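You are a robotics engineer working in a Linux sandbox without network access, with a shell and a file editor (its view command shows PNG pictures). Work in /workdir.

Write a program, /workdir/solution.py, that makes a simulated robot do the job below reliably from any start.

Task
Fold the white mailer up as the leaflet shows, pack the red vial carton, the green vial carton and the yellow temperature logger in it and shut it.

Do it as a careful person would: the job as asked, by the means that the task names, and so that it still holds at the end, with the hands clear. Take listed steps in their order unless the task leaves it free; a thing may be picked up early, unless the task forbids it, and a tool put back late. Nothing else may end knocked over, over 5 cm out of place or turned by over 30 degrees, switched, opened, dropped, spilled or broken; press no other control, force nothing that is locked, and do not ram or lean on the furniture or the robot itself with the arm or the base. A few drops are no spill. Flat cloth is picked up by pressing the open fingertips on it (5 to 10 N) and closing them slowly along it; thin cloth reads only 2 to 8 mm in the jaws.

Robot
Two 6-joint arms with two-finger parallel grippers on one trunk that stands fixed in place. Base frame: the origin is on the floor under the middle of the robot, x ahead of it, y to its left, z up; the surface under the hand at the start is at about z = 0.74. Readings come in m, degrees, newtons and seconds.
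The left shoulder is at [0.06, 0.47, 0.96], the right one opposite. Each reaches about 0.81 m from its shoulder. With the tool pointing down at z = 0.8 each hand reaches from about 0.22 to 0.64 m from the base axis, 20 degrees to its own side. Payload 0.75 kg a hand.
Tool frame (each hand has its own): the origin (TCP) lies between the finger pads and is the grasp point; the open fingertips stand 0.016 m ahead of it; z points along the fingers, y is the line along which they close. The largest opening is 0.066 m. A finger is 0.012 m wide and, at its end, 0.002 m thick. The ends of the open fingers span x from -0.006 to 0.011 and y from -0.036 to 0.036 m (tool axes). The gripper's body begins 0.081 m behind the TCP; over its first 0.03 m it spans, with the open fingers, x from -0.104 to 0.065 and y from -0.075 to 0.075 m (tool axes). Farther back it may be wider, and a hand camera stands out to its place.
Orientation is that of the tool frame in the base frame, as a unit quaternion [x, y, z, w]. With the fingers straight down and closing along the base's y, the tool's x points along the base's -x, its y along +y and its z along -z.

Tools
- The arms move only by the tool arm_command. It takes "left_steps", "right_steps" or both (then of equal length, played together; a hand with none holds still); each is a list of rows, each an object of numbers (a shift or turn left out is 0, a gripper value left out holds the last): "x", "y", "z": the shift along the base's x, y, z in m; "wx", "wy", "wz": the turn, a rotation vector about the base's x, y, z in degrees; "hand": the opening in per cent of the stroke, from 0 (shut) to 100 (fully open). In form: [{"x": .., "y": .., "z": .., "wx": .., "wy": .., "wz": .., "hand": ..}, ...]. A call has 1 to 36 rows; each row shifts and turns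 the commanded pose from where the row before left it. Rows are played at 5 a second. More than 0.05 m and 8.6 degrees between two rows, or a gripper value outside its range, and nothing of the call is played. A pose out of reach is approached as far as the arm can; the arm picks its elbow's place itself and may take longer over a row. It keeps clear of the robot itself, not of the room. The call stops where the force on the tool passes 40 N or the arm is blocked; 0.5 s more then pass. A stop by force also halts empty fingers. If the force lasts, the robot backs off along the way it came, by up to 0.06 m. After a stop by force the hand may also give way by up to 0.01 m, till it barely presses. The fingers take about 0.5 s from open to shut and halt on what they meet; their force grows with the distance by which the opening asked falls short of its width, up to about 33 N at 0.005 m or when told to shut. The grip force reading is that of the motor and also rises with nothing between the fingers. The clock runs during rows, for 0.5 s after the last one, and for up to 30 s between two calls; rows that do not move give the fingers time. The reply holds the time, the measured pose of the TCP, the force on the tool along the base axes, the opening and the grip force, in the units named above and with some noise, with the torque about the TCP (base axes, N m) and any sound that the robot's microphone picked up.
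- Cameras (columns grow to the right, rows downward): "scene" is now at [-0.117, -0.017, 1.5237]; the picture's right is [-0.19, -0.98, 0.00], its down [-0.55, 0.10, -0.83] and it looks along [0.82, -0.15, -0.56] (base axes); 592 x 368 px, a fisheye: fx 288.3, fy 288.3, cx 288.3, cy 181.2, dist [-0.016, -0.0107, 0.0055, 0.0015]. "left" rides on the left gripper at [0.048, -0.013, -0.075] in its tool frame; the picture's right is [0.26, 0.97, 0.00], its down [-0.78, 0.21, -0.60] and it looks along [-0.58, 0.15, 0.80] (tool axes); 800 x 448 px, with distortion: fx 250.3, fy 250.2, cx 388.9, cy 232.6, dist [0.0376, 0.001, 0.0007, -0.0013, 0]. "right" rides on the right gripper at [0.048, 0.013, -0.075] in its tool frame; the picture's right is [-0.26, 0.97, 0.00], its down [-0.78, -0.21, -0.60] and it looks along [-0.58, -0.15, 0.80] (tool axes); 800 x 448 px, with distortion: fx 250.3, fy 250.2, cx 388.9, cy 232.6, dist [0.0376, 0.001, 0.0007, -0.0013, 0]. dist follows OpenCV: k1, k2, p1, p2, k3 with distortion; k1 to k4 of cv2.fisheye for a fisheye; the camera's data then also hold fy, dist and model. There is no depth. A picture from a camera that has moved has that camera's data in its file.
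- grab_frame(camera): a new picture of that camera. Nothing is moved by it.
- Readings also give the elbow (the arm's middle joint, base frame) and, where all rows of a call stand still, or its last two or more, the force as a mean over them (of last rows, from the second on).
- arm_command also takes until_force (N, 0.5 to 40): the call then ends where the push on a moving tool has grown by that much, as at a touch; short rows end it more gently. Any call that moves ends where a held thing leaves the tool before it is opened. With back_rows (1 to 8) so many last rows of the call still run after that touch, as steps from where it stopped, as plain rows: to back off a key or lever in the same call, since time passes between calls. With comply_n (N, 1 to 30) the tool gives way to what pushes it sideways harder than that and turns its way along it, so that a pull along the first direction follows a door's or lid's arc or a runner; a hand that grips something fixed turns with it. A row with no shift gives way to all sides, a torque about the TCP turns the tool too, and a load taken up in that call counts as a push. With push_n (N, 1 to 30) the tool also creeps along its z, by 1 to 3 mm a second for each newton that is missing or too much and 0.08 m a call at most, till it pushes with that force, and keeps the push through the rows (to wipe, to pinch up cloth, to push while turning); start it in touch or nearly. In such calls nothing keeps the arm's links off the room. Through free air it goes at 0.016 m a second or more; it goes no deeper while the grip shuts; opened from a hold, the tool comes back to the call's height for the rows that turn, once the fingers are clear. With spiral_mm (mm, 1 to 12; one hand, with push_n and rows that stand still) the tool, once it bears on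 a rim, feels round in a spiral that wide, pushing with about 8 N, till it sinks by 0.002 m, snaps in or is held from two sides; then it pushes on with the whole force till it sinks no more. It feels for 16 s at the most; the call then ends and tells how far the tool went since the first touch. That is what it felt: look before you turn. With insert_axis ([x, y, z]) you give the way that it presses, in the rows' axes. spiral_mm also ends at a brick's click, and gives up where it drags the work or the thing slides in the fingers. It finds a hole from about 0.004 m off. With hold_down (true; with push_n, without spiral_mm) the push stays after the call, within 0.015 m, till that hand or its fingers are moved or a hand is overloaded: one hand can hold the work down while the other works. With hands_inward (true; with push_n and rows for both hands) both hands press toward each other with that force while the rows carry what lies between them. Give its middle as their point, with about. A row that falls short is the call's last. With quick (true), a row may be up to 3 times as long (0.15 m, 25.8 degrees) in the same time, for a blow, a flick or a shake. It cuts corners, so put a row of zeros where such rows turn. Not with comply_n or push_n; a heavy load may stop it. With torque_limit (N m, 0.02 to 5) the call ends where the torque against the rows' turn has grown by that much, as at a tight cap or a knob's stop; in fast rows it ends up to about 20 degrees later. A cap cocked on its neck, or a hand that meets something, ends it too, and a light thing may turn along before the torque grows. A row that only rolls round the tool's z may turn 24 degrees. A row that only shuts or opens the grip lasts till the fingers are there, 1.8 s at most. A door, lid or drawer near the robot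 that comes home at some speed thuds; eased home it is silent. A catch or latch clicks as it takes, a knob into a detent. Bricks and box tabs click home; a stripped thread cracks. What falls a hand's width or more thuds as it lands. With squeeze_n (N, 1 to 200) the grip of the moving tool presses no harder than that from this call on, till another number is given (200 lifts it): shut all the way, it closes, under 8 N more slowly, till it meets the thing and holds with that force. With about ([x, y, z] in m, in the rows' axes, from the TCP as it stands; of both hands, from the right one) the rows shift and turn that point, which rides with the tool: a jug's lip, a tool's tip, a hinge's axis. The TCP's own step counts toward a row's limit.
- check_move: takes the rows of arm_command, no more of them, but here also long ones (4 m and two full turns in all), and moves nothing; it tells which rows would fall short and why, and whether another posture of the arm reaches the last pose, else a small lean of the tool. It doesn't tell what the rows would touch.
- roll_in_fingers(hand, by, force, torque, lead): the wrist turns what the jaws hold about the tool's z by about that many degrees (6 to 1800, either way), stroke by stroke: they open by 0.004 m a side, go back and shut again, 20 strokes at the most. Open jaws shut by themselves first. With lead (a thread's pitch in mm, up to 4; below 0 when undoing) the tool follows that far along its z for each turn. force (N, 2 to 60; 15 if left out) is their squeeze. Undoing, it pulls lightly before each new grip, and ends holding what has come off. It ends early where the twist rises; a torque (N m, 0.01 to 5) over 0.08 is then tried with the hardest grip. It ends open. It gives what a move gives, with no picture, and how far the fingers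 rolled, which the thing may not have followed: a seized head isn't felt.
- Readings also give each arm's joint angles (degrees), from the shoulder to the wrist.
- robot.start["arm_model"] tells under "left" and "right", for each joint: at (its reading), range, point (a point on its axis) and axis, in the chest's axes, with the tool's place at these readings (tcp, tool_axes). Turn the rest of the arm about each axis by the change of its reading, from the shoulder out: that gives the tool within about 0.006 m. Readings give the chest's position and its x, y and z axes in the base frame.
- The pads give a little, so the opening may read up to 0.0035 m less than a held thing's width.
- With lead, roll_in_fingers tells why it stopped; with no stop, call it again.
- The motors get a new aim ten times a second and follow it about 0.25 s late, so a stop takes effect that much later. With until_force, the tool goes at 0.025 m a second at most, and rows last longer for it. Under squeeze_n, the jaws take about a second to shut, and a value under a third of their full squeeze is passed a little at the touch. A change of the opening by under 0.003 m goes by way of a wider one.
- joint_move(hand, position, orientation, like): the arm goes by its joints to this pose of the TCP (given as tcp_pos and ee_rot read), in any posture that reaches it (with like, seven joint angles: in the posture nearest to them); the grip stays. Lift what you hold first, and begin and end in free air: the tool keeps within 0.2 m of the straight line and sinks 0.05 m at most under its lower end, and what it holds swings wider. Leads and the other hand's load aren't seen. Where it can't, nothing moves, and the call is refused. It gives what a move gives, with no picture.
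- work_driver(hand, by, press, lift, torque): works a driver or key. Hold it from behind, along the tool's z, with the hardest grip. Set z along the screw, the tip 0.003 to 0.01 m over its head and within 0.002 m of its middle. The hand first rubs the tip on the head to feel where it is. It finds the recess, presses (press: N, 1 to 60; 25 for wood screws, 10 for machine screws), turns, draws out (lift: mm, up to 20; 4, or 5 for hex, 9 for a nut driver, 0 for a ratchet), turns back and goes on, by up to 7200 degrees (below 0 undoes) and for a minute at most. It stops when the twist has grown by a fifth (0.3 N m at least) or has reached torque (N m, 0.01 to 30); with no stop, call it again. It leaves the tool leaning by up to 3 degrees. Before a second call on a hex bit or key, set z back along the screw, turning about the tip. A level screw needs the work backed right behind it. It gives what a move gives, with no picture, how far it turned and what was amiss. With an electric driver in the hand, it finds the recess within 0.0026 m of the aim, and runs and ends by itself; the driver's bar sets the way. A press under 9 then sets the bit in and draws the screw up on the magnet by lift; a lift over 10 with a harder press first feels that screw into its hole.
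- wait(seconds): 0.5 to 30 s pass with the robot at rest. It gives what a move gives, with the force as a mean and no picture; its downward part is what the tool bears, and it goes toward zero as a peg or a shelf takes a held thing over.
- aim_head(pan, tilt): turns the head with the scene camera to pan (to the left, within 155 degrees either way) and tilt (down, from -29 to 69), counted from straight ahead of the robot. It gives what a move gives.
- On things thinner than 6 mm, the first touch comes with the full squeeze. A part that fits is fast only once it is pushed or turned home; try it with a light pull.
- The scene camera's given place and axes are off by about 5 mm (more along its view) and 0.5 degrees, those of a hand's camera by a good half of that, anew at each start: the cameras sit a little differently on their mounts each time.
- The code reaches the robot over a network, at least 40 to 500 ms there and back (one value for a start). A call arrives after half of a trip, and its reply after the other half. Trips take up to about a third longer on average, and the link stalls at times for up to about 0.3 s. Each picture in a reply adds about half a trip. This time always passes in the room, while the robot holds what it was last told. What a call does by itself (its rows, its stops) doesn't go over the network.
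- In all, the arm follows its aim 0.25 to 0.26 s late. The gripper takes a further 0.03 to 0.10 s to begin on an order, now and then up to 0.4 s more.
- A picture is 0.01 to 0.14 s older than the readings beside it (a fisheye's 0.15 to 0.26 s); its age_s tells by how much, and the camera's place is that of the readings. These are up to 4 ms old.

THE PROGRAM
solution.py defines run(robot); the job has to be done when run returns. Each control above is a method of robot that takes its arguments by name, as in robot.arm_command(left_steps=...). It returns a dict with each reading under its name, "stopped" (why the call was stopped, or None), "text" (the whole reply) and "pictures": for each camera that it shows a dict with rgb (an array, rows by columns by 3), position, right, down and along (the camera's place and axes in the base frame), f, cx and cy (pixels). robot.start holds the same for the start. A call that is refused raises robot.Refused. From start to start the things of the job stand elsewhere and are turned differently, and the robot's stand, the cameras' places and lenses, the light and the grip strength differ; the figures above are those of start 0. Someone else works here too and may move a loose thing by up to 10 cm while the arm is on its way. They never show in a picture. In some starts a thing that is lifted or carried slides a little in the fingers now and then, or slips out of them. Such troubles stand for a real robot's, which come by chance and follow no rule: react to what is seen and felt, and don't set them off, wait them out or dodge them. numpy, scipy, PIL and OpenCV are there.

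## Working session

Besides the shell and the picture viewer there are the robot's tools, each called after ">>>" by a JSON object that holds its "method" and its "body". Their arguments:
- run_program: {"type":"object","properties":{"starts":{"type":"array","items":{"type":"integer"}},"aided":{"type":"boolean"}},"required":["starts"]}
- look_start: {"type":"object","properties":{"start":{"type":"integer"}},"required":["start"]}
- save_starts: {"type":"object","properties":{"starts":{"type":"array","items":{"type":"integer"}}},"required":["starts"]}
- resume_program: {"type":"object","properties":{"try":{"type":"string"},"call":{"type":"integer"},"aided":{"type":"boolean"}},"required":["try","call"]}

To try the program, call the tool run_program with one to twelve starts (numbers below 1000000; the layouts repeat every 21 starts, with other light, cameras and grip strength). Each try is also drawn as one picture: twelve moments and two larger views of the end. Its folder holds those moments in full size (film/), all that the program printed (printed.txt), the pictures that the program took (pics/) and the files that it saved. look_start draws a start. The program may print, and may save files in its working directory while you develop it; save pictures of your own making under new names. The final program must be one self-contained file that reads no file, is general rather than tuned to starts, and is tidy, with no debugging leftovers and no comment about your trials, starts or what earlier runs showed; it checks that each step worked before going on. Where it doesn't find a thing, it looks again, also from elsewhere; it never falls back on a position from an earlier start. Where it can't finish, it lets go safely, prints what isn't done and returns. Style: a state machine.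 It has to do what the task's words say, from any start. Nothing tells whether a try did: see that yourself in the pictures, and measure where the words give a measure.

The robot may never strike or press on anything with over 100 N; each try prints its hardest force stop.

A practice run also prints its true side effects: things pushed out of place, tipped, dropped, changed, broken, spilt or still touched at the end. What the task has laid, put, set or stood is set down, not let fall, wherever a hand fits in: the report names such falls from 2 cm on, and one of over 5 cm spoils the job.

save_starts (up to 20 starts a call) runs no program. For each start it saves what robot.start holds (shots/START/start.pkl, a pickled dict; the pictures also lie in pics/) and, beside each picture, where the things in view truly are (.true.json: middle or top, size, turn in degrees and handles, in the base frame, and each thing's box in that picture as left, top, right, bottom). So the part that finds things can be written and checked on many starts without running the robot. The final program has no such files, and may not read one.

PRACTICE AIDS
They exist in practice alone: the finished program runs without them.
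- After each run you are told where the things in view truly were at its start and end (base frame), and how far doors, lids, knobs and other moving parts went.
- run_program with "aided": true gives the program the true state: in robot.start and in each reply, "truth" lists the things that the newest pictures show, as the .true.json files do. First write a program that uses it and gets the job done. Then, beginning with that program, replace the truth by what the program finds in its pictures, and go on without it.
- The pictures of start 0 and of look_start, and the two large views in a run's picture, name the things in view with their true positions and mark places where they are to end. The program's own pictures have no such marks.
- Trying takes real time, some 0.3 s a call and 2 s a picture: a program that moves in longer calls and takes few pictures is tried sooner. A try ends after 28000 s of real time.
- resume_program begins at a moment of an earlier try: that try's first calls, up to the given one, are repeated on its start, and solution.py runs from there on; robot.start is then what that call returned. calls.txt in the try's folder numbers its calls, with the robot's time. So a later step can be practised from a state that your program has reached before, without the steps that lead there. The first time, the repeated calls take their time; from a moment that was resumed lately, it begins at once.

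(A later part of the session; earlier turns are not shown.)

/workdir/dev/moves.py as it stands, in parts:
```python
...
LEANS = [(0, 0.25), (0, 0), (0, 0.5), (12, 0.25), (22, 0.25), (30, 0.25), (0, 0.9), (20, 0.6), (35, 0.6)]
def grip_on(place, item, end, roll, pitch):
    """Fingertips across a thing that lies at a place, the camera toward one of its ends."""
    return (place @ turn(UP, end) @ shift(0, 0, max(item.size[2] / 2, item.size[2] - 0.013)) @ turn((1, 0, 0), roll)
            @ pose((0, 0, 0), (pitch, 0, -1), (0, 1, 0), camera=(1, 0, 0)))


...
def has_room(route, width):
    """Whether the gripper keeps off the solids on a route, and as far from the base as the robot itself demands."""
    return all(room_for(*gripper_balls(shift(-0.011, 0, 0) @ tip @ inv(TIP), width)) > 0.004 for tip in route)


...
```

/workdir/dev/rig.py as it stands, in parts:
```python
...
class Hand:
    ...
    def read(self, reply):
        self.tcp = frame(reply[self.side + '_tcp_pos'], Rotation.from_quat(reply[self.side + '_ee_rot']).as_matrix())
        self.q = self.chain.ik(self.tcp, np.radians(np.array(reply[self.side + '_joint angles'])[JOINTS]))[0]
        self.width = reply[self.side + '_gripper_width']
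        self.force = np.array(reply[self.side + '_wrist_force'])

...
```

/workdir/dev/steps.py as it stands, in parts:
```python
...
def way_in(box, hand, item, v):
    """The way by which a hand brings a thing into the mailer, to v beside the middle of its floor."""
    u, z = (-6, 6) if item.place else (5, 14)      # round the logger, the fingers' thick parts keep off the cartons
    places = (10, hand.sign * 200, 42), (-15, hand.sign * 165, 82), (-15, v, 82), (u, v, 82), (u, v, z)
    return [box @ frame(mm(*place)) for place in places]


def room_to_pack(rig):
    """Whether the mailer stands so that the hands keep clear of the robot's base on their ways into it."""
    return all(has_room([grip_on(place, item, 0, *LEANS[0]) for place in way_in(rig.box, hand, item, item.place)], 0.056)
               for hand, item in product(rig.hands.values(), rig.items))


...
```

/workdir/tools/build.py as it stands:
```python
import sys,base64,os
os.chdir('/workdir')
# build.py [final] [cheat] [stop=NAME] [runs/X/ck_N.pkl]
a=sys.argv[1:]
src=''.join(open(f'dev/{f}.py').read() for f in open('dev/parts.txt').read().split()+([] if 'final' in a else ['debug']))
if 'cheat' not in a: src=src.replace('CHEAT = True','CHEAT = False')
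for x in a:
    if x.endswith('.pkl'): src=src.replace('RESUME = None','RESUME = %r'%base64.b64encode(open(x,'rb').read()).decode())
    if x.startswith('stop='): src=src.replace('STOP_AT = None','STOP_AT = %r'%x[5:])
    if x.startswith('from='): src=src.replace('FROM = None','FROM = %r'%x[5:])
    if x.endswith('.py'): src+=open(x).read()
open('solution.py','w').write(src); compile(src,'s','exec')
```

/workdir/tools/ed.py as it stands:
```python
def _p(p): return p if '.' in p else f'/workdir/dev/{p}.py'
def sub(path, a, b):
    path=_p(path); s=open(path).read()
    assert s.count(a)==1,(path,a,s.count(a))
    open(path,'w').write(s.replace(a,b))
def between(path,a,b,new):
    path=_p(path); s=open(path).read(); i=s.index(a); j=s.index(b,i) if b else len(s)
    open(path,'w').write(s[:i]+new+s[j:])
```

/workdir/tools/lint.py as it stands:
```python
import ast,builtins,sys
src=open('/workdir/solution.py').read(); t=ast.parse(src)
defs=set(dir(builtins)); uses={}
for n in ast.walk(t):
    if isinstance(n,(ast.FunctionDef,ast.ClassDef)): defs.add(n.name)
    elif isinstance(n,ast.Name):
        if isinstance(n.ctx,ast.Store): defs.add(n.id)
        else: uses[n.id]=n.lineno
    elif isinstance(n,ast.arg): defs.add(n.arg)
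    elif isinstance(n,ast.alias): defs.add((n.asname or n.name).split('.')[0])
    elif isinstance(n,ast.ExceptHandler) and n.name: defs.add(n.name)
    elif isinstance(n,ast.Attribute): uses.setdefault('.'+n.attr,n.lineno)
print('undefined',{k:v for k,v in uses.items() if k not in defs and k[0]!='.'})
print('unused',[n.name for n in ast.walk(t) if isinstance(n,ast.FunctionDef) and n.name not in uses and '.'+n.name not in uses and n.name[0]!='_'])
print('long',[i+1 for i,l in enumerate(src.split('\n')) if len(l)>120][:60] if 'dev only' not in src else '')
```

>>> {"method": "resume_program", "body": {"try": "125_start136", "call": 631, "aided": true}}

```text
start 136: the program ran to its end; ended at 1016 s after 34 calls; force stops 0; side effects: mailer is still touched; picture: runs/128_start136/film.png
truly, at the start (base frame, m): white mailer middle [0.295, -0.059, 0.741], turned -104.0 degrees; red vial carton middle [0.304, 0.249, 0.756], turned -121.0 degrees; white mailer inside top [0.299, -0.06, 0.743], turned -104.0 degrees; green vial carton middle [0.417, 0.26, 0.756], turned -78.0 degrees; yellow temperature logger middle [0.429, -0.432, 0.749], turned -84.0 degrees; white mailer right back ear middle [0.348, -0.19, 0.741], turned to 0.0 degrees (shut 90.0, open 0.0); white mailer right outer wall middle [0.264, -0.18, 0.741], turned to -0.0 degrees (shut 90.0, open 0.0); white mailer back wall middle [0.378, -0.08, 0.741], turned to -0.0 degrees (shut 90.0, open 0.0); white mailer right wall top middle [0.255, -0.214, 0.741], turned to 0.0 degrees (shut 90.0, open 0.0); white mailer left front ear middle [0.241, 0.072, 0.741], turned to -0.0 degrees (shut 90.0, open 0.0); white mailer right lid wing middle [0.433, -0.203, 0.741], turned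 to 0.0 degrees (shut 90.0, open 0.0); white mailer left outer wall middle [0.326, 0.062, 0.741], turned to -0.0 degrees (shut 90.0, open 0.0); white mailer left wall top middle [0.334, 0.096, 0.741], turned to 0.0 degrees (shut 90.0, open 0.0); white mailer right inner wall middle [0.247, -0.247, 0.741], turned to 0.0 degrees (shut 90.0, open 0.0); white mailer lid middle [0.459, -0.101, 0.741], turned to -0.0 degrees (shut 90.0, open 0.0); white mailer left inner wall middle [0.343, 0.129, 0.741], turned to 0.0 degrees (shut 90.0, open 0.0)
truly, at the end (base frame, m): white mailer middle [0.361, -0.007, 0.741], turned -91.0 degrees; red vial carton middle [0.259, 0.313, 0.756], turned -180.0 degrees; white mailer inside top [0.365, -0.008, 0.743], turned -91.0 degrees; green vial carton middle [0.51, 0.33, 0.756], turned -90.0 degrees; yellow temperature logger middle [0.422, -0.461, 0.749], turned 180.0 degrees; white mailer front wall middle [0.306, -0.006, 0.773], turned to 89.7 degrees (shut 90.0, open 0.0); white mailer back wall middle [0.415, -0.009, 0.773], turned to 88.8 degrees (shut 90.0, open 0.0); white mailer right inner wall middle [0.359, -0.094, 0.774], turned to 95.0 degrees (shut 90.0, open 0.0); white mailer right back ear middle [0.389, -0.098, 0.772], turned to 89.5 degrees (shut 90.0, open 0.0); white mailer left inner wall middle [0.363, 0.079, 0.774], turned to 97.4 degrees (shut 90.0, open 0.0); white mailer left outer wall middle [0.363, 0.086, 0.773], turned to 89.6 degrees (shut 90.0, open 0.0); white mailer left wall top middle [0.363, 0.083, 0.805], turned to 81.9 degrees (shut 90.0, open 0.0); white mailer lid middle [0.455, -0.01, 0.839], turned to -47.4 degrees (shut 90.0, open 0.0); white mailer right lid wing middle [0.438, -0.091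, 0.857], turned to 90.4 degrees (shut 90.0, open 0.0); white mailer left lid wing middle [0.442, 0.072, 0.857], turned to 92.6 degrees (shut 90.0, open 0.0); white mailer tuck flap middle [0.491, -0.011, 0.902], turned to 56.0 degrees (shut 90.0, open 0.0)
truly, parts that move: white mailer right back ear turns from 90 (shut) to 0 (open) degrees: 0 at the start, 0 to 89.5 on the way, 89.5 at the end; white mailer right outer wall turns from 90 (shut) to 0 (open) degrees: -0 at the start, -0 to 89.6 on the way, 89.6 at the end; white mailer back wall turns from 90 (shut) to 0 (open) degrees: -0 at the start, -0 to 88.8 on the way, 88.8 at the end; white mailer right wall top turns from 90 (shut) to 0 (open) degrees: 0 at the start, 0 to 84.3 on the way, 84.3 at the end; white mailer left front ear turns from 90 (shut) to 0 (open) degrees: -0 at the start, -0 to 89.5 on the way, 89.5 at the end; white mailer right lid wing turns from 90 (shut) to 0 (open) degrees: 0 at the start, 0 to 90.6 on the way, 90.4 at the end; white mailer left outer wall turns from 90 (shut) to 0 (open) degrees: -0 at the start, -0 to 89.6 on the way, 89.6 at the end; white mailer left wall top turns from 90 (shut) to 0 (open) degrees: 0 at the start, 0 to 81.9 on the way, 81.9 at the end
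END red carton 665 Rbe=90 Router=90 back=89 Rtop=84 Lfe=90 Rwing=91 Louter=90 Ltop=82 Rinner=95 lid=-50 Linner=97 front=90 Lbe=90 Lwing=93 Rfe=90 tuck=56 cpu 2
```

```bash
cd /workdir; cp -r dev old/dev_125; python3 tools/build.py final; python3 tools/lint.py; wc solution.py; head -30 solution.py; grep -n -i "truth\|open(\|pickle\|debug\|start [0-9]\|run [0-9]\|trial\|print(\|TODO\|imwrite\|\.save" solution.py
```

```text
undefined {}
unused []
long [2093]
  2464  15881 117447 solution.py
"""Folds the white mailer, packs the two vial cartons and the temperature logger in it, and shuts it.

The program is a state machine (see states and run, at the end). Every state looks, acts and then checks its result.
The mailer is followed in the cameras' pictures as a model of hinged panels, and the arms' errors are calibrated on
the flat blank. Poses are 4 x 4 matrices in the base frame; lengths are in metres and angles in degrees, but for the
joints' and where a comment says otherwise.
"""
import re
from contextlib import suppress
from functools import partial
from itertools import product

import cv2
import numpy as np
from scipy.ndimage import gaussian_filter, map_coordinates
from scipy.spatial import cKDTree
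from scipy.spatial.transform import Rotation

SIDES = ('left', 'right')
JOINTS = [0, 1, 3, 4, 5, 6]          # the readings list a fixed joint too
UP = np.array([0, 0, 1.0])


class Trouble(Exception):
    """A step did not work."""


# ---------------------------------------------------------------- geometry

def mm(*p):
283:    trials = lattice(steps, steps, steps[::2])
287:    px = view.pixels(X[None] - trials[:, None])
289:    guess = mount @ frame(trials[np.argmax(score)])
1057:    trials = lattice(shifts, shifts, turns)
1058:    places = np.array([turn(UP, a) for a in turns])[np.searchsorted(turns, trials[:, 2])]
1059:    places[:, :2, 3] = trials[:, :2]
1061:    return box @ places[np.argmax(score - 2 * ((trials / (far, far, swing)) ** 2).sum(1))]
1066:    def merit(trial):
1067:        poses = lay_all(sights, box, trial)
1069:        change = max(abs(trial[crease] - angles[crease]) for crease in CREASES)
1210:        trials = best + lattice(far * steps, far * steps, swing * steps)
1211:        flat = trials[:, :1] + 1j * trials[:, 1:2] + np.exp(1j * trials[:, 2:]) * (corners[:, 0] + 1j * corners[:, 1])
1218:        best = trials[k]
2418:    print('not done:', ', '.join(undone))
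2456:            print(f'{state}: {trouble}')
```

```bash
cd /workdir; cat > /tmp/e.py <<'E'
exec(open('/workdir/tools/ed.py').read())
sub('steps','''    return all(has_room([grip_on(place, item, 0, *LEANS[0]) for place in way_in(rig.box, hand, item, item.place)], 0.056)
               for hand, item in product(rig.hands.values(), rig.items))
''','''    return has_room([grip_on(place, item, 0, *LEANS[0]) for hand, item in product(rig.hands.values(), rig.items)
                     for place in way_in(rig.box, hand, item, item.place)], 0.056)
''')
E
python3 /tmp/e.py; sed -i 's/\btrials\b/guesses/g; s/\btrial\b/proposal/g' dev/track.py dev/view.py dev/calib.py dev/model.py dev/rig.py; grep -n "guesses\|proposal" dev/*.py | cut -c1-150; python3 tools/build.py; timeout 100 python3 tools/dry.py 3 | tail -3; python3 tools/build.py final; python3 tools/lint.py
```

```text
dev/track.py:158:    guesses = lattice(shifts, shifts, turns)
dev/track.py:159:    places = np.array([turn(UP, a) for a in turns])[np.searchsorted(turns, guesses[:, 2])]
dev/track.py:160:    places[:, :2, 3] = guesses[:, :2]
dev/track.py:162:    return box @ places[np.argmax(score - 2 * ((guesses / (far, far, swing)) ** 2).sum(1))]
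dev/track.py:167:    def merit(proposal):
dev/track.py:168:        poses = lay_all(sights, box, proposal)
dev/track.py:170:        change = max(abs(proposal[crease] - angles[crease]) for crease in CREASES)
dev/track.py:311:        guesses = best + lattice(far * steps, far * steps, swing * steps)
dev/track.py:312:        flat = guesses[:, :1] + 1j * guesses[:, 1:2] + np.exp(1j * guesses[:, 2:]) * (corners[:, 0] + 1j * corners[:, 1])
dev/track.py:319:        best = guesses[k]
dev/view.py:152:    guesses = lattice(steps, steps, steps[::2])
dev/view.py:156:    px = view.pixels(X[None] - guesses[:, None])
dev/view.py:158:    guess = mount @ frame(guesses[np.argmax(score)])
3 21s 695 r>0.28,0.33,-90 g>0.52,0.33,-90 y>0.28,-0.41,-90
undefined {}
unused []
long [1211]
```

```bash
cd /workdir; cat > /tmp/e.py <<'E'
exec(open('/workdir/tools/ed.py').read())
sub('track',"        flat = guesses[:, :1] + 1j * guesses[:, 1:2] + np.exp(1j * guesses[:, 2:]) * (corners[:, 0] + 1j * corners[:, 1])","        flat = guesses[:, :1] + 1j * guesses[:, 1:2] + np.exp(1j * guesses[:, 2:]) * (corners[:, :2] @ (1, 1j))")
E
python3 /tmp/e.py; sed -n 300,322p dev/track.py; python3 tools/build.py final; python3 tools/lint.py; cp solution.py old/final_a.py
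```

```text
def fit_item(item, view, patch, z=TABLE):
    """The pose at which a thing's outline fits its patch in a picture, and the share of the outline that does."""
    angles = np.radians(np.arange(0, 360, 15))
    ways = np.array([np.cos(angles), np.sin(angles)])
    corners = lattice((-0.5, 0.5), (-0.5, 0.5), (0, 1)) * item.size
    px, middle = patch
    best, pixel = np.r_[middle[:2], 0], np.linalg.norm(middle - view.pose[:3, 3]) / view.focal[0]
    for far, swing in ((0.036, 1.6), (0.008, 0.25), (0.002, 0.06)):
        steps = np.linspace(-1, 1, 15)
        guesses = best + lattice(far * steps, far * steps, swing * steps)
        flat = guesses[:, :1] + 1j * guesses[:, 1:2] + np.exp(1j * guesses[:, 2:]) * (corners[:, :2] @ (1, 1j))
        points = np.stack([flat.real, flat.imag, 0 * flat.real + z + corners[:, 2]], -1)
        beyond = (view.project(points) @ ways - (px @ ways).max(0) - 0.2) * pixel / (0.001 + pixel / 2 + far / 10)
        hidden = behind_base(view, points)[..., None]
        shown = np.where(hidden, np.minimum(beyond, beyond / 2), beyond).max(1)
        cost = np.hypot(1, shown) * np.where(shown > 0, 1, 2) - (shown <= 0)      # a finger may hide a part
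        k = np.argmin(cost.sum(1))
        best = guesses[k]
    fits = (shown[k] > -2.5) & ((beyond[k] < 2.5) | hidden[k]).all(0)
    return on_table(*best[:2], np.degrees(best[2]), z), fits.mean()

undefined {}
unused []
long []
```

>>> {"method": "run_program", "body": {"starts": [149,150,151,152,153,154,155,156,157,158,159,160], "aided": false}}

```text
start 149: the program ran to its end; ended at 1059 s after 848 calls; force stops 0; side effects: none; picture: runs/129_start149/film.png
truly, at the start (base frame, m): white mailer middle [0.325, -0.025, 0.741], turned -123.0 degrees; red vial carton middle [0.332, 0.299, 0.756], turned -112.0 degrees; white mailer inside top [0.328, -0.027, 0.743], turned -123.0 degrees; green vial carton middle [0.528, 0.233, 0.756], turned -91.0 degrees; yellow temperature logger middle [0.394, -0.39, 0.749], turned -57.0 degrees; white mailer right back ear middle [0.334, -0.166, 0.741], turned to 0.0 degrees (shut 90.0, open 0.0); white mailer right outer wall middle [0.257, -0.13, 0.741], turned to -0.0 degrees (shut 90.0, open 0.0); white mailer right wall top middle [0.238, -0.159, 0.741], turned to 0.0 degrees (shut 90.0, open 0.0); white mailer back wall middle [0.397, -0.072, 0.741], turned to -0.0 degrees (shut 90.0, open 0.0); white mailer left front ear middle [0.316, 0.116, 0.741], turned to -0.0 degrees (shut 90.0, open 0.0); white mailer right lid wing middle [0.41, -0.206, 0.741], turned to 0.0 degrees (shut 90.0, open 0.0); white mailer front wall middle [0.253, 0.021, 0.741], turned to 0.0 degrees (shut 90.0, open 0.0); white mailer right inner wall middle [0.219, -0.188, 0.741], turned to 0.0 degrees (shut 90.0, open 0.0); white mailer lid middle [0.467, -0.117, 0.741], turned to -0.0 degrees (shut 90.0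, open 0.0); white mailer right front ear middle [0.192, -0.075, 0.741], turned to -0.0 degrees (shut 90.0, open 0.0); white mailer left outer wall middle [0.393, 0.08, 0.741], turned to -0.0 degrees (shut 90.0, open 0.0)
truly, at the end (base frame, m): white mailer left wall top middle [0.356, 0.078, 0.804], turned to 93.5 degrees (shut 90.0, open 0.0); white mailer right wall top middle [0.357, -0.102, 0.805], turned to 81.9 degrees (shut 90.0, open 0.0); white mailer left outer wall middle [0.356, 0.082, 0.773], turned to 89.6 degrees (shut 90.0, open 0.0); white mailer left lid wing middle [0.36, 0.07, 0.779], turned to 89.7 degrees (shut 90.0, open 0.0); white mailer left inner wall middle [0.356, 0.074, 0.773], turned to 85.9 degrees (shut 90.0, open 0.0); white mailer right outer wall middle [0.357, -0.105, 0.773], turned to 89.6 degrees (shut 90.0, open 0.0); white mailer right inner wall middle [0.357, -0.098, 0.775], turned to 97.4 degrees (shut 90.0, open 0.0); white mailer lid middle [0.359, -0.012, 0.802], turned to 93.3 degrees (shut 90.0, open 0.0); white mailer back wall middle [0.411, -0.012, 0.773], turned to 89.2 degrees (shut 90.0, open 0.0); white mailer front wall middle [0.302, -0.012, 0.773], turned to 88.6 degrees (shut 90.0, open 0.0)
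truly, parts that move: white mailer right back ear turns from 90 (shut) to 0 (open) degrees: 0 at the start, -73.9 to 172 on the way, 89.5 at the end; white mailer right outer wall turns from 90 (shut) to 0 (open) degrees: -0 at the start, -3.6 to 90.4 on the way, 89.6 at the end; white mailer right wall top turns from 90 (shut) to 0 (open) degrees: 0 at the start, -0.1 to 98.4 on the way, 81.9 at the end; white mailer back wall turns from 90 (shut) to 0 (open) degrees: -0 at the start, -0 to 161.6 on the way, 89.2 at the end; white mailer left front ear turns from 90 (shut) to 0 (open) degrees: -0 at the start, -77.7 to 172 on the way, 89.5 at the end; white mailer right lid wing turns from 90 (shut) to 0 (open) degrees: 0 at the start, -5.3 to 172 on the way, 89.1 at the end; white mailer front wall turns from 90 (shut) to 0 (open) degrees: 0 at the start, 0 to 163 on the way, 88.6 at the end; white mailer right inner wall turns from 90 (shut) to 0 (open) degrees: 0 at the start, 0 to 110.1 on the way, 97.4 at the end
right ears: the right back ear panel stands at 80 degrees

start 150: the program ran to its end; ended at 1352 s after 862 calls; force stops 0; side effects: none; picture: runs/129_start150/film.png
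truly, at the start (base frame, m): white mailer middle [0.262, 0.038, 0.741], turned -75.0 degrees; red vial carton middle [0.341, 0.275, 0.756], turned -66.0 degrees; white mailer inside top [0.266, 0.039, 0.743], turned -75.0 degrees; green vial carton middle [0.426, 0.287, 0.756], turned -53.0 degrees; yellow temperature logger middle [0.354, -0.345, 0.749], turned -96.0 degrees; white mailer right back ear middle [0.372, -0.051, 0.741], turned to 0.0 degrees (shut 90.0, open 0.0); white mailer right outer wall middle [0.293, -0.083, 0.741], turned to -0.0 degrees (shut 90.0, open 0.0); white mailer right wall top middle [0.302, -0.117, 0.741], turned to 0.0 degrees (shut 90.0, open 0.0); white mailer right lid wing middle [0.452, -0.021, 0.741], turned to 0.0 degrees (shut 90.0, open 0.0); white mailer back wall middle [0.345, 0.059, 0.741], turned to -0.0 degrees (shut 90.0, open 0.0); white mailer right inner wall middle [0.31, -0.15, 0.741], turned to 0.0 degrees (shut 90.0, open 0.0); white mailer right front ear middle [0.209, -0.093, 0.741], turned to -0.0 degrees (shut 90.0, open 0.0); white mailer lid middle [0.426, 0.08, 0.741], turned to -0.0 degrees (shut 90.0, open 0.0); white mailer left lid wing middle [0.4, 0.182, 0.741], turned to 0.0 degrees (shut 90.0, open 0.0); white mailer tuck flap middle [0.504, 0.101, 0.741], turned to -0.0 degrees (shut 90.0, open 0.0); white mailer left back ear middle [0.315, 0.169, 0.741], turned to 0.0 degrees (shut 90.0, open 0.0)
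truly, at the end (base frame, m): white mailer left wall top middle [0.366, 0.075, 0.804], turned to 93.2 degrees (shut 90.0, open 0.0); white mailer right wall top middle [0.356, -0.105, 0.805], turned to 80.8 degrees (shut 90.0, open 0.0); white mailer left outer wall middle [0.366, 0.079, 0.773], turned to 89.6 degrees (shut 90.0, open 0.0); white mailer left lid wing middle [0.368, 0.066, 0.779], turned to 91.2 degrees (shut 90.0, open 0.0); white mailer left inner wall middle [0.365, 0.071, 0.773], turned to 86.2 degrees (shut 90.0, open 0.0); white mailer right outer wall middle [0.356, -0.108, 0.773], turned to 89.6 degrees (shut 90.0, open 0.0); white mailer right inner wall middle [0.356, -0.101, 0.775], turned to 98.5 degrees (shut 90.0, open 0.0); white mailer lid middle [0.363, -0.015, 0.802], turned to 92.8 degrees (shut 90.0, open 0.0); white mailer front wall middle [0.307, -0.012, 0.773], turned to 90.7 degrees (shut 90.0, open 0.0); white mailer back wall middle [0.415, -0.018, 0.773], turned to 89.7 degrees (shut 90.0, open 0.0)
truly, parts that move: white mailer right back ear turns from 90 (shut) to 0 (open) degrees: 0 at the start, -76.5 to 172 on the way, 89.5 at the end; white mailer right outer wall turns from 90 (shut) to 0 (open) degrees: -0 at the start, -3.1 to 90.4 on the way, 89.6 at the end; white mailer right wall top turns from 90 (shut) to 0 (open) degrees: 0 at the start, -0.1 to 98.2 on the way, 80.8 at the end; white mailer right lid wing turns from 90 (shut) to 0 (open) degrees: 0 at the start, -3.2 to 172 on the way, 91 at the end; white mailer back wall turns from 90 (shut) to 0 (open) degrees: -0 at the start, -0.1 to 162.5 on the way, 89.7 at the end; white mailer right inner wall turns from 90 (shut) to 0 (open) degrees: 0 at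 the start, 0 to 111.1 on the way, 98.5 at the end; white mailer right front ear turns from 90 (shut) to 0 (open) degrees: -0 at the start, -77.5 to 172 on the way, 89.5 at the end; white mailer lid turns from 90 (shut) to 0 (open) degrees: -0 at the start, -92 to 92.9 on the way, 92.8 at the end

start 151: the program ran to its end; ended at 1154 s after 835 calls; force stops 0; side effects: none; picture: runs/129_start151/film.png
truly, at the start (base frame, m): white mailer middle [0.333, -0.034, 0.741], turned -121.0 degrees; red vial carton middle [0.332, 0.261, 0.756], turned -115.0 degrees; white mailer inside top [0.336, -0.036, 0.743], turned -121.0 degrees; green vial carton middle [0.44, 0.279, 0.756], turned -54.0 degrees; yellow temperature logger middle [0.31, -0.356, 0.749], turned -87.0 degrees; white mailer left inner wall middle [0.432, 0.133, 0.741], turned to 0.0 degrees (shut 90.0, open 0.0); white mailer left front ear middle [0.319, 0.107, 0.741], turned to -0.0 degrees (shut 90.0, open 0.0); white mailer left wall top middle [0.415, 0.103, 0.741], turned to 0.0 degrees (shut 90.0, open 0.0); white mailer right back ear middle [0.347, -0.175, 0.741], turned to 0.0 degrees (shut 90.0, open 0.0); white mailer right outer wall middle [0.269, -0.141, 0.741], turned to -0.0 degrees (shut 90.0, open 0.0); white mailer left outer wall middle [0.397, 0.073, 0.741], turned to -0.0 degrees (shut 90.0, open 0.0); white mailer right wall top middle [0.251, -0.171, 0.741], turned to 0.0 degrees (shut 90.0, open 0.0); white mailer right inner wall middle [0.234, -0.201, 0.741], turned to 0.0 degrees (shut 90.0, open 0.0); white mailer right lid wing middle [0.425, -0.211, 0.741], turned to 0.0 degrees (shut 90.0, open 0.0); white mailer back wall middle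 [0.407, -0.078, 0.741], turned to -0.0 degrees (shut 90.0, open 0.0); white mailer lid middle [0.479, -0.121, 0.741], turned to -0.0 degrees (shut 90.0, open 0.0)
truly, at the end (base frame, m): white mailer left wall top middle [0.37, 0.078, 0.804], turned to 93.9 degrees (shut 90.0, open 0.0); white mailer left outer wall middle [0.37, 0.082, 0.773], turned to 89.6 degrees (shut 90.0, open 0.0); white mailer right wall top middle [0.359, -0.102, 0.805], turned to 80.7 degrees (shut 90.0, open 0.0); white mailer left lid wing middle [0.373, 0.07, 0.779], turned to 90.3 degrees (shut 90.0, open 0.0); white mailer left inner wall middle [0.37, 0.075, 0.773], turned to 85.5 degrees (shut 90.0, open 0.0); white mailer right outer wall middle [0.359, -0.105, 0.773], turned to 89.6 degrees (shut 90.0, open 0.0); white mailer right inner wall middle [0.359, -0.098, 0.775], turned to 98.5 degrees (shut 90.0, open 0.0); white mailer lid middle [0.367, -0.012, 0.802], turned to 93.1 degrees (shut 90.0, open 0.0); white mailer front wall middle [0.311, -0.008, 0.773], turned to 89.9 degrees (shut 90.0, open 0.0); white mailer back wall middle [0.419, -0.015, 0.773], turned to 89.4 degrees (shut 90.0, open 0.0)
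truly, parts that move: white mailer left inner wall turns from 90 (shut) to 0 (open) degrees: 0 at the start, -0.1 to 110.1 on the way, 85.5 at the end; white mailer left front ear turns from 90 (shut) to 0 (open) degrees: -0 at the start, -78.1 to 172 on the way, 89.5 at the end; white mailer left wall top turns from 90 (shut) to 0 (open) degrees: 0 at the start, -0.1 to 98.2 on the way, 93.9 at the end; white mailer right back ear turns from 90 (shut) to 0 (open) degrees: 0 at the start, -76.1 to 172 on the way, 89.5 at the end; white mailer right outer wall turns from 90 (shut) to 0 (open) degrees: -0 at the start, -2.1 to 90.4 on the way, 89.6 at the end; white mailer left outer wall turns from 90 (shut) to 0 (open) degrees: -0 at the start, -0.1 to 90.3 on the way, 89.6 at the end; white mailer right wall top turns from 90 (shut) to 0 (open) degrees: 0 at the start, -0.5 to 98.1 on the way, 80.7 at the end; white mailer right inner wall turns from 90 (shut) to 0 (open) degrees: 0 at the start, 0 to 109.4 on the way, 98.5 at the end

start 152: the program ran to its end; ended at 1196 s after 921 calls; force stops 0; side effects: none; picture: runs/129_start152/film.png
truly, at the start (base frame, m): white mailer middle [0.332, -0.025, 0.741], turned -112.0 degrees; red vial carton middle [0.313, 0.259, 0.756], turned -118.0 degrees; white mailer inside top [0.336, -0.027, 0.743], turned -112.0 degrees; green vial carton middle [0.524, 0.234, 0.756], turned -89.0 degrees; yellow temperature logger middle [0.484, -0.469, 0.749], turned -127.0 degrees; white mailer right back ear middle [0.369, -0.162, 0.741], turned to 0.0 degrees (shut 90.0, open 0.0); white mailer right lid wing middle [0.451, -0.186, 0.741], turned to 0.0 degrees (shut 90.0, open 0.0); white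 mailer right outer wall middle [0.286, -0.142, 0.741], turned to -0.0 degrees (shut 90.0, open 0.0); white mailer right wall top middle [0.273, -0.174, 0.741], turned to 0.0 degrees (shut 90.0, open 0.0); white mailer right inner wall middle [0.261, -0.206, 0.741], turned to 0.0 degrees (shut 90.0, open 0.0); white mailer back wall middle [0.412, -0.057, 0.741], turned to -0.0 degrees (shut 90.0, open 0.0); white mailer lid middle [0.49, -0.088, 0.741], turned to -0.0 degrees (shut 90.0, open 0.0); white mailer right front ear middle [0.212, -0.1, 0.741], turned to -0.0 degrees (shut 90.0, open 0.0); white mailer left front ear middle [0.296, 0.111, 0.741], turned to -0.0 degrees (shut 90.0, open 0.0); white mailer tuck flap middle [0.564, -0.118, 0.741], turned to -0.0 degrees (shut 90.0, open 0.0); white mailer front wall middle [0.253, 0.006, 0.741], turned to 0.0 degrees (shut 90.0, open 0.0)
truly, at the end (base frame, m): white mailer left wall top middle [0.383, 0.078, 0.804], turned to 93.4 degrees (shut 90.0, open 0.0); white mailer left outer wall middle [0.383, 0.081, 0.773], turned to 89.6 degrees (shut 90.0, open 0.0); white mailer right wall top middle [0.371, -0.102, 0.805], turned to 89.4 degrees (shut 90.0, open 0.0); white mailer left inner wall middle [0.383, 0.074, 0.773], turned to 85.9 degrees (shut 90.0, open 0.0); white mailer left lid wing middle [0.383, 0.068, 0.779], turned to 94.4 degrees (shut 90.0, open 0.0); white mailer right outer wall middle [0.371, -0.106, 0.773], turned to 89.6 degrees (shut 90.0, open 0.0); white mailer right inner wall middle [0.371, -0.098, 0.774], turned to 90.0 degrees (shut 90.0, open 0.0); white mailer right lid wing middle [0.373, -0.092, 0.779], turned to 94.1 degrees (shut 90.0, open 0.0); white mailer lid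 middle [0.377, -0.012, 0.802], turned to 91.3 degrees (shut 90.0, open 0.0); white mailer front wall middle [0.322, -0.009, 0.773], turned to 88.1 degrees (shut 90.0, open 0.0); white mailer back wall middle [0.43, -0.016, 0.773], turned to 91.2 degrees (shut 90.0, open 0.0); leaflet middle [0.75, -0.194, 0.873], turned -89.0 degrees; spare grid tray middle [0.598, 0.63, 0.914], turned -90.0 degrees
truly, parts that move: white mailer right back ear turns from 90 (shut) to 0 (open) degrees: 0 at the start, -77 to 172 on the way, 89.5 at the end; white mailer right lid wing turns from 90 (shut) to 0 (open) degrees: 0 at the start, -8.9 to 172 on the way, 94.1 at the end; white mailer right outer wall turns from 90 (shut) to 0 (open) degrees: -0 at the start, -2.1 to 90.4 on the way, 89.6 at the end; white mailer right wall top turns from 90 (shut) to 0 (open) degrees: 0 at the start, -0.2 to 98.1 on the way, 89.4 at the end; white mailer right inner wall turns from 90 (shut) to 0 (open) degrees: 0 at the start, 0 to 109.3 on the way, 90 at the end; white mailer back wall turns from 90 (shut) to 0 (open) degrees: -0 at the start, -0 to 162.6 on the way, 91.2 at the end; white mailer lid turns from 90 (shut) to 0 (open) degrees: -0 at the start, -89.9 to 91.3 on the way, 91.3 at the end; white mailer right front ear turns from 90 (shut) to 0 (open) degrees: -0 at the start, -78.1 to 172 on the way, 89.5 at the end
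shut: the left arm did not arrive

start 153: the program ran to its end; ended at 1317 s after 894 calls; force stops 2, the hardest at 40 N; side effects: none; picture: runs/129_start153/film.png
truly, at the start (base frame, m): white mailer middle [0.28, -0.041, 0.741], turned -117.0 degrees; red vial carton middle [0.276, 0.232, 0.756], turned -112.0 degrees; white mailer inside top [0.284, -0.043, 0.743], turned -117.0 degrees; green vial carton middle [0.493, 0.25, 0.756], turned -73.0 degrees; yellow temperature logger middle [0.226, -0.434, 0.749], turned -82.0 degrees; white mailer right back ear middle [0.304, -0.18, 0.741], turned to 0.0 degrees (shut 90.0, open 0.0); white mailer back wall middle [0.357, -0.08, 0.741], turned to -0.0 degrees (shut 90.0, open 0.0); white mailer right lid wing middle [0.384, -0.211, 0.741], turned to 0.0 degrees (shut 90.0, open 0.0); white mailer right outer wall middle [0.224, -0.153, 0.741], turned to -0.0 degrees (shut 90.0, open 0.0); white mailer lid middle [0.431, -0.117, 0.741], turned to -0.0 degrees (shut 90.0, open 0.0); white mailer right wall top middle [0.208, -0.184, 0.741], turned to 0.0 degrees (shut 90.0, open 0.0); white mailer right inner wall middle [0.193, -0.214, 0.741], turned to 0.0 degrees (shut 90.0, open 0.0); white mailer left inner wall middle [0.367, 0.132, 0.741], turned to 0.0 degrees (shut 90.0, open 0.0); white mailer left wall top middle [0.352, 0.102, 0.741], turned to 0.0 degrees (shut 90.0, open 0.0); white mailer left front ear middle [0.256, 0.098, 0.741], turned to -0.0 degrees (shut 90.0, open 0.0); white mailer left outer wall middle [0.336, 0.071, 0.741], turned to -0.0 degrees (shut 90.0, open 0.0)
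truly, at the end (base frame, m): white mailer left wall top middle [0.363, 0.078, 0.804], turned to 93.8 degrees (shut 90.0, open 0.0); white mailer left outer wall middle [0.363, 0.081, 0.773], turned to 89.6 degrees (shut 90.0, open 0.0); white mailer right wall top middle [0.36, -0.102, 0.805], turned to 82.0 degrees (shut 90.0, open 0.0); white mailer left lid wing middle [0.364, 0.069, 0.779], turned to 90.6 degrees (shut 90.0, open 0.0); white mailer left inner wall middle [0.363, 0.074, 0.773], turned to 85.5 degrees (shut 90.0, open 0.0); white mailer right outer wall middle [0.36, -0.106, 0.773], turned to 89.6 degrees (shut 90.0, open 0.0); white mailer right inner wall middle [0.36, -0.099, 0.774], turned to 97.2 degrees (shut 90.0, open 0.0); white mailer lid middle [0.362, -0.012, 0.802], turned to 91.4 degrees (shut 90.0, open 0.0); white mailer front wall middle [0.307, -0.011, 0.773], turned to 89.3 degrees (shut 90.0, open 0.0); white mailer back wall middle [0.415, -0.013, 0.773], turned to 91.1 degrees (shut 90.0, open 0.0)
truly, parts that move: white mailer right back ear turns from 90 (shut) to 0 (open) degrees: 0 at the start, -76.7 to 172 on the way, 89.5 at the end; white mailer back wall turns from 90 (shut) to 0 (open) degrees: -0 at the start, -0 to 162.5 on the way, 91.1 at the end; white mailer right lid wing turns from 90 (shut) to 0 (open) degrees: 0 at the start, -8.5 to 172 on the way, 90.4 at the end; white mailer right outer wall turns from 90 (shut) to 0 (open) degrees: -0 at the start, -1.7 to 90.4 on the way, 89.6 at the end; white mailer lid turns from 90 (shut) to 0 (open) degrees: -0 at the start, -87.5 to 91.5 on the way, 91.4 at the end; white mailer right wall top turns from 90 (shut) to 0 (open) degrees: 0 at the start, -0.2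 to 98.2 on the way, 82 at the end; white mailer right inner wall turns from 90 (shut) to 0 (open) degrees: 0 at the start, -0.1 to 110.4 on the way, 97.2 at the end; white mailer left inner wall turns from 90 (shut) to 0 (open) degrees: 0 at the start, -0.1 to 109.9 on the way, 85.5 at the end
back wall: stopped in row 6 (right hand): the force on the tool passed its limit at 40 N
back wall: stopped in row 6 (right hand): the force on the tool passed its limit at 40 N

start 154: the program ran to its end; ended at 1130 s after 858 calls; force stops 0; side effects: none; picture: runs/129_start154/film.png
truly, at the start (base frame, m): white mailer middle [0.334, -0.002, 0.741], turned -116.0 degrees; red vial carton middle [0.332, 0.228, 0.756], turned -109.0 degrees; white mailer inside top [0.338, -0.004, 0.743], turned -116.0 degrees; green vial carton middle [0.523, 0.23, 0.756], turned -52.0 degrees; yellow temperature logger middle [0.251, -0.326, 0.749], turned -82.0 degrees; white mailer left front ear middle [0.309, 0.137, 0.741], turned to -0.0 degrees (shut 90.0, open 0.0); white mailer right back ear middle [0.36, -0.141, 0.741], turned to 0.0 degrees (shut 90.0, open 0.0); white mailer right outer wall middle [0.279, -0.114, 0.741], turned to -0.0 degrees (shut 90.0, open 0.0); white mailer right wall top middle [0.264, -0.146, 0.741], turned to 0.0 degrees (shut 90.0, open 0.0); white mailer left outer wall middle [0.389, 0.11, 0.741], turned to -0.0 degrees (shut 90.0, open 0.0); white mailer left wall top middle [0.405, 0.142, 0.741], turned to 0.0 degrees (shut 90.0, open 0.0); white mailer right inner wall middle [0.249, -0.176, 0.741], turned to 0.0 degrees (shut 90.0, open 0.0); white mailer left inner wall middle [0.42, 0.172, 0.741], turned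 to 0.0 degrees (shut 90.0, open 0.0); white mailer right lid wing middle [0.441, -0.171, 0.741], turned to 0.0 degrees (shut 90.0, open 0.0); white mailer back wall middle [0.411, -0.04, 0.741], turned to -0.0 degrees (shut 90.0, open 0.0); white mailer front wall middle [0.258, 0.035, 0.741], turned to 0.0 degrees (shut 90.0, open 0.0)
truly, at the end (base frame, m): white mailer left wall top middle [0.37, 0.083, 0.804], turned to 93.6 degrees (shut 90.0, open 0.0); white mailer left outer wall middle [0.37, 0.086, 0.773], turned to 89.6 degrees (shut 90.0, open 0.0); white mailer right wall top middle [0.362, -0.098, 0.805], turned to 84.8 degrees (shut 90.0, open 0.0); white mailer left lid wing middle [0.374, 0.074, 0.779], turned to 90.3 degrees (shut 90.0, open 0.0); white mailer left inner wall middle [0.369, 0.079, 0.773], turned to 85.8 degrees (shut 90.0, open 0.0); white mailer right outer wall middle [0.362, -0.101, 0.773], turned to 89.6 degrees (shut 90.0, open 0.0); white mailer right inner wall middle [0.362, -0.094, 0.774], turned to 94.6 degrees (shut 90.0, open 0.0); white mailer right lid wing middle [0.367, -0.09, 0.779], turned to 89.5 degrees (shut 90.0, open 0.0); white mailer right front ear middle [0.331, -0.096, 0.772], turned to 89.5 degrees (shut 90.0, open 0.0); white mailer lid middle [0.369, -0.008, 0.802], turned to 94.5 degrees (shut 90.0, open 0.0); white mailer tuck flap middle [0.316, -0.005, 0.772], turned to 84.8 degrees (shut 90.0, open 0.0); white mailer front wall middle [0.311, -0.005, 0.773], turned to 88.7 degrees (shut 90.0, open 0.0); white mailer back wall middle [0.421, -0.01, 0.773], turned to 88.1 degrees (shut 90.0, open 0.0); leaflet middle [0.748, -0.15, 0.873], turned -96.0 degrees
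truly, parts that move: white mailer left front ear turns from 90 (shut) to 0 (open) degrees: -0 at the start, -77.7 to 172 on the way, 89.5 at the end; white mailer right back ear turns from 90 (shut) to 0 (open) degrees: 0 at the start, -74.7 to 172 on the way, 89.5 at the end; white mailer right outer wall turns from 90 (shut) to 0 (open) degrees: -0 at the start, -0.8 to 90.4 on the way, 89.6 at the end; white mailer right wall top turns from 90 (shut) to 0 (open) degrees: 0 at the start, -0.3 to 98.2 on the way, 84.8 at the end; white mailer left outer wall turns from 90 (shut) to 0 (open) degrees: -0 at the start, -0.1 to 90.4 on the way, 89.6 at the end; white mailer left wall top turns from 90 (shut) to 0 (open) degrees: 0 at the start, -0.1 to 98.9 on the way, 93.6 at the end; white mailer right inner wall turns from 90 (shut) to 0 (open) degrees: 0 at the start, 0 to 109 on the way, 94.6 at the end; white mailer left inner wall turns from 90 (shut) to 0 (open) degrees: 0 at the start, -0.1 to 109.6 on the way, 85.8 at the end
back wall: the yellow temperature logger is not held properly

start 155: the program ran to its end; ended at 1065 s after 860 calls; force stops 0; side effects: none; picture: runs/129_start155/film.png
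truly, at the start (base frame, m): white mailer middle [0.324, 0.034, 0.741], turned -76.0 degrees; red vial carton middle [0.407, 0.284, 0.756], turned -74.0 degrees; white mailer inside top [0.328, 0.035, 0.743], turned -76.0 degrees; green vial carton middle [0.471, 0.29, 0.756], turned -72.0 degrees; yellow temperature logger middle [0.463, -0.311, 0.749], turned -69.0 degrees; white mailer left outer wall middle [0.293, 0.155, 0.741], turned to -0.0 degrees (shut 90.0, open 0.0); white mailer left wall top middle [0.285, 0.189, 0.741], turned to 0.0 degrees (shut 90.0, open 0.0); white mailer right wall top middle [0.363, -0.121, 0.741], turned to 0.0 degrees (shut 90.0, open 0.0); white mailer right outer wall middle [0.354, -0.087, 0.741], turned to -0.0 degrees (shut 90.0, open 0.0); white mailer left back ear middle [0.378, 0.165, 0.741], turned to 0.0 degrees (shut 90.0, open 0.0); white mailer left inner wall middle [0.277, 0.222, 0.741], turned to 0.0 degrees (shut 90.0, open 0.0); white mailer right inner wall middle [0.371, -0.154, 0.741], turned to 0.0 degrees (shut 90.0, open 0.0); white mailer right front ear middle [0.27, -0.097, 0.741], turned to -0.0 degrees (shut 90.0, open 0.0); white mailer left front ear middle [0.215, 0.124, 0.741], turned to -0.0 degrees (shut 90.0, open 0.0); white mailer right back ear middle [0.433, -0.056, 0.741], turned to 0.0 degrees (shut 90.0, open 0.0); white mailer back wall middle [0.407, 0.055, 0.741], turned to -0.0 degrees (shut 90.0, open 0.0)
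truly, at the end (base frame, m): white mailer left wall top middle [0.36, 0.081, 0.804], turned to 93.3 degrees (shut 90.0, open 0.0); white mailer left outer wall middle [0.36, 0.084, 0.773], turned to 89.6 degrees (shut 90.0, open 0.0); white mailer right wall top middle [0.352, -0.1, 0.805], turned to 83.6 degrees (shut 90.0, open 0.0); white mailer left lid wing middle [0.361, 0.073, 0.779], turned to 89.4 degrees (shut 90.0, open 0.0); white mailer left inner wall middle [0.36, 0.077, 0.773], turned to 86.1 degrees (shut 90.0, open 0.0); white mailer right outer wall middle [0.352, -0.103, 0.773], turned to 89.6 degrees (shut 90.0, open 0.0); white mailer right inner wall middle [0.352, -0.096, 0.774], turned to 95.7 degrees (shut 90.0, open 0.0); white mailer lid middle [0.356, -0.01, 0.802], turned to 91.3 degrees (shut 90.0, open 0.0); white mailer front wall middle [0.302, -0.007, 0.773], turned to 89.1 degrees (shut 90.0, open 0.0); white mailer back wall middle [0.409, -0.012, 0.773], turned to 91.2 degrees (shut 90.0, open 0.0)
truly, parts that move: white mailer left outer wall turns from 90 (shut) to 0 (open) degrees: -0 at the start, -0.1 to 90.4 on the way, 89.6 at the end; white mailer left wall top turns from 90 (shut) to 0 (open) degrees: 0 at the start, 0 to 98 on the way, 93.3 at the end; white mailer right wall top turns from 90 (shut) to 0 (open) degrees: 0 at the start, -0.2 to 98.1 on the way, 83.6 at the end; white mailer right outer wall turns from 90 (shut) to 0 (open) degrees: -0 at the start, -3.2 to 90.3 on the way, 89.6 at the end; white mailer left back ear turns from 90 (shut) to 0 (open) degrees: 0 at the start, -76.1 to 172 on the way, 89.5 at the end; white mailer left inner wall turns from 90 (shut) to 0 (open) degrees: 0 at the start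, 0 to 109.9 on the way, 86.1 at the end; white mailer right inner wall turns from 90 (shut) to 0 (open) degrees: 0 at the start, 0 to 108.5 on the way, 95.7 at the end; white mailer right front ear turns from 90 (shut) to 0 (open) degrees: -0 at the start, -78 to 172 on the way, 89.5 at the end

start 156: the program ran to its end; ended at 1208 s after 943 calls; force stops 1, the hardest at 40 N; side effects: none; picture: runs/129_start156/film.png
truly, at the start (base frame, m): white mailer middle [0.328, -0.036, 0.741], turned -112.0 degrees; red vial carton middle [0.37, 0.25, 0.756], turned -116.0 degrees; white mailer inside top [0.332, -0.037, 0.743], turned -112.0 degrees; green vial carton middle [0.484, 0.282, 0.756], turned -93.0 degrees; yellow temperature logger middle [0.452, -0.354, 0.749], turned -72.0 degrees; white mailer left front ear middle [0.294, 0.101, 0.741], turned to -0.0 degrees (shut 90.0, open 0.0); white mailer right outer wall middle [0.281, -0.151, 0.741], turned to -0.0 degrees (shut 90.0, open 0.0); white mailer left wall top middle [0.389, 0.112, 0.741], turned to 0.0 degrees (shut 90.0, open 0.0); white mailer right back ear middle [0.363, -0.173, 0.741], turned to 0.0 degrees (shut 90.0, open 0.0); white mailer left inner wall middle [0.402, 0.144, 0.741], turned to 0.0 degrees (shut 90.0, open 0.0); white mailer left outer wall middle [0.376, 0.08, 0.741], turned to -0.0 degrees (shut 90.0, open 0.0); white mailer right wall top middle [0.267, -0.184, 0.741], turned to 0.0 degrees (shut 90.0, open 0.0); white mailer right inner wall middle [0.254, -0.215, 0.741], turned to 0.0 degrees (shut 90.0, open 0.0); white mailer back wall middle [0.408, -0.069, 0.741], turned to -0.0 degrees (shut 90.0, open 0.0); white mailer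 right front ear middle [0.207, -0.109, 0.741], turned to -0.0 degrees (shut 90.0, open 0.0); white mailer right lid wing middle [0.445, -0.198, 0.741], turned to 0.0 degrees (shut 90.0, open 0.0)
truly, at the end (base frame, m): white mailer left wall top middle [0.355, 0.065, 0.804], turned to 93.1 degrees (shut 90.0, open 0.0); white mailer right wall top middle [0.354, -0.116, 0.805], turned to 80.4 degrees (shut 90.0, open 0.0); white mailer left outer wall middle [0.355, 0.068, 0.773], turned to 89.6 degrees (shut 90.0, open 0.0); white mailer left lid wing middle [0.359, 0.056, 0.779], turned to 89.8 degrees (shut 90.0, open 0.0); white mailer left inner wall middle [0.355, 0.061, 0.773], turned to 86.2 degrees (shut 90.0, open 0.0); white mailer right outer wall middle [0.354, -0.119, 0.773], turned to 89.6 degrees (shut 90.0, open 0.0); white mailer right inner wall middle [0.354, -0.112, 0.775], turned to 98.9 degrees (shut 90.0, open 0.0); white mailer lid middle [0.357, -0.026, 0.802], turned to 93.9 degrees (shut 90.0, open 0.0); white mailer front wall middle [0.3, -0.025, 0.773], turned to 89.5 degrees (shut 90.0, open 0.0); white mailer back wall middle [0.409, -0.026, 0.773], turned to 88.7 degrees (shut 90.0, open 0.0)
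truly, parts that move: white mailer left front ear turns from 90 (shut) to 0 (open) degrees: -0 at the start, -77.5 to 172 on the way, 89.5 at the end; white mailer right outer wall turns from 90 (shut) to 0 (open) degrees: -0 at the start, -3.5 to 90.3 on the way, 89.6 at the end; white mailer left wall top turns from 90 (shut) to 0 (open) degrees: 0 at the start, -0.1 to 98.8 on the way, 93.1 at the end; white mailer right back ear turns from 90 (shut) to 0 (open) degrees: 0 at the start, -75 to 172 on the way, 89.5 at the end; white mailer left inner wall turns from 90 (shut) to 0 (open) degrees: 0 at the start, 0 to 110.5 on the way, 86.2 at the end; white mailer left outer wall turns from 90 (shut) to 0 (open) degrees: -0 at the start, -0.1 to 90.4 on the way, 89.6 at the end; white mailer right wall top turns from 90 (shut) to 0 (open) degrees: 0 at the start, 0 to 98.1 on the way, 80.4 at the end; white mailer right inner wall turns from 90 (shut) to 0 (open) degrees: 0 at the start, 0 to 109.7 on the way, 98.9 at the end
front wall: stopped in row 1 (right hand): the force on the tool passed its limit at 40 N
red carton: the red vial carton is not held properly

start 157: the program ran to its end; ended at 1313 s after 880 calls; force stops 0; side effects: none; picture: runs/129_start157/film.png
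truly, at the start (base frame, m): white mailer middle [0.295, -0.059, 0.741], turned -104.0 degrees; red vial carton middle [0.304, 0.249, 0.756], turned -121.0 degrees; white mailer inside top [0.299, -0.06, 0.743], turned -104.0 degrees; green vial carton middle [0.417, 0.26, 0.756], turned -78.0 degrees; yellow temperature logger middle [0.429, -0.432, 0.749], turned -84.0 degrees; white mailer left wall top middle [0.334, 0.096, 0.741], turned to 0.0 degrees (shut 90.0, open 0.0); white mailer left inner wall middle [0.343, 0.129, 0.741], turned to 0.0 degrees (shut 90.0, open 0.0); white mailer left outer wall middle [0.326, 0.062, 0.741], turned to -0.0 degrees (shut 90.0, open 0.0); white mailer left front ear middle [0.241, 0.072, 0.741], turned to -0.0 degrees (shut 90.0, open 0.0); white mailer left back ear middle [0.404, 0.031, 0.741], turned to 0.0 degrees (shut 90.0, open 0.0); white mailer back wall middle [0.378, -0.08, 0.741], turned to -0.0 degrees (shut 90.0, open 0.0); white mailer right back ear middle [0.348, -0.19, 0.741], turned to 0.0 degrees (shut 90.0, open 0.0); white mailer right outer wall middle [0.264, -0.18, 0.741], turned to -0.0 degrees (shut 90.0, open 0.0); white mailer right wall top middle [0.255, -0.214, 0.741], turned to 0.0 degrees (shut 90.0, open 0.0); white mailer right lid wing middle [0.433, -0.203, 0.741], turned to 0.0 degrees (shut 90.0, open 0.0); white mailer lid middle [0.459, -0.101, 0.741], turned to -0.0 degrees (shut 90.0, open 0.0)
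truly, at the end (base frame, m): white mailer left wall top middle [0.356, 0.079, 0.804], turned to 93.2 degrees (shut 90.0, open 0.0); white mailer left outer wall middle [0.356, 0.083, 0.773], turned to 89.6 degrees (shut 90.0, open 0.0); white mailer right wall top middle [0.352, -0.101, 0.805], turned to 85.8 degrees (shut 90.0, open 0.0); white mailer left lid wing middle [0.358, 0.071, 0.779], turned to 90.5 degrees (shut 90.0, open 0.0); white mailer left inner wall middle [0.356, 0.076, 0.773], turned to 86.2 degrees (shut 90.0, open 0.0); white mailer right outer wall middle [0.352, -0.104, 0.773], turned to 89.6 degrees (shut 90.0, open 0.0); white mailer right inner wall middle [0.352, -0.097, 0.774], turned to 93.5 degrees (shut 90.0, open 0.0); white mailer right lid wing middle [0.355, -0.093, 0.779], turned to 90.8 degrees (shut 90.0, open 0.0); white mailer lid middle [0.356, -0.011, 0.802], turned to 92.7 degrees (shut 90.0, open 0.0); white mailer front wall middle [0.299, -0.01, 0.773], turned to 89.2 degrees (shut 90.0, open 0.0); white mailer back wall middle [0.408, -0.012, 0.773], turned to 89.8 degrees (shut 90.0, open 0.0); leaflet middle [0.709, -0.12, 0.873], turned -88.0 degrees
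truly, parts that move: white mailer left wall top turns from 90 (shut) to 0 (open) degrees: 0 at the start, -0.1 to 98.2 on the way, 93.2 at the end; white mailer left inner wall turns from 90 (shut) to 0 (open) degrees: 0 at the start, -0.1 to 108.5 on the way, 86.2 at the end; white mailer left outer wall turns from 90 (shut) to 0 (open) degrees: -0 at the start, -0.1 to 90.4 on the way, 89.6 at the end; white mailer left front ear turns from 90 (shut) to 0 (open) degrees: -0 at the start, -77.5 to 172 on the way, 89.5 at the end; white mailer left back ear turns from 90 (shut) to 0 (open) degrees: 0 at the start, -74.5 to 172 on the way, 89.5 at the end; white mailer back wall turns from 90 (shut) to 0 (open) degrees: -0 at the start, -0 to 161.8 on the way, 89.8 at the end; white mailer right back ear turns from 90 (shut) to 0 (open) degrees: 0 at the start, -74.5 to 172 on the way, 89.5 at the end; white mailer right outer wall turns from 90 (shut) to 0 (open) degrees: -0 at the start, -3.2 to 90.3 on the way, 89.6 at the end
back wall: the green vial carton is not held properly
right wing: the tuck panel stands at 97 degrees

start 158: the program ran to its end; ended at 1042 s after 821 calls; force stops 0; side effects: none; picture: runs/129_start158/film.png
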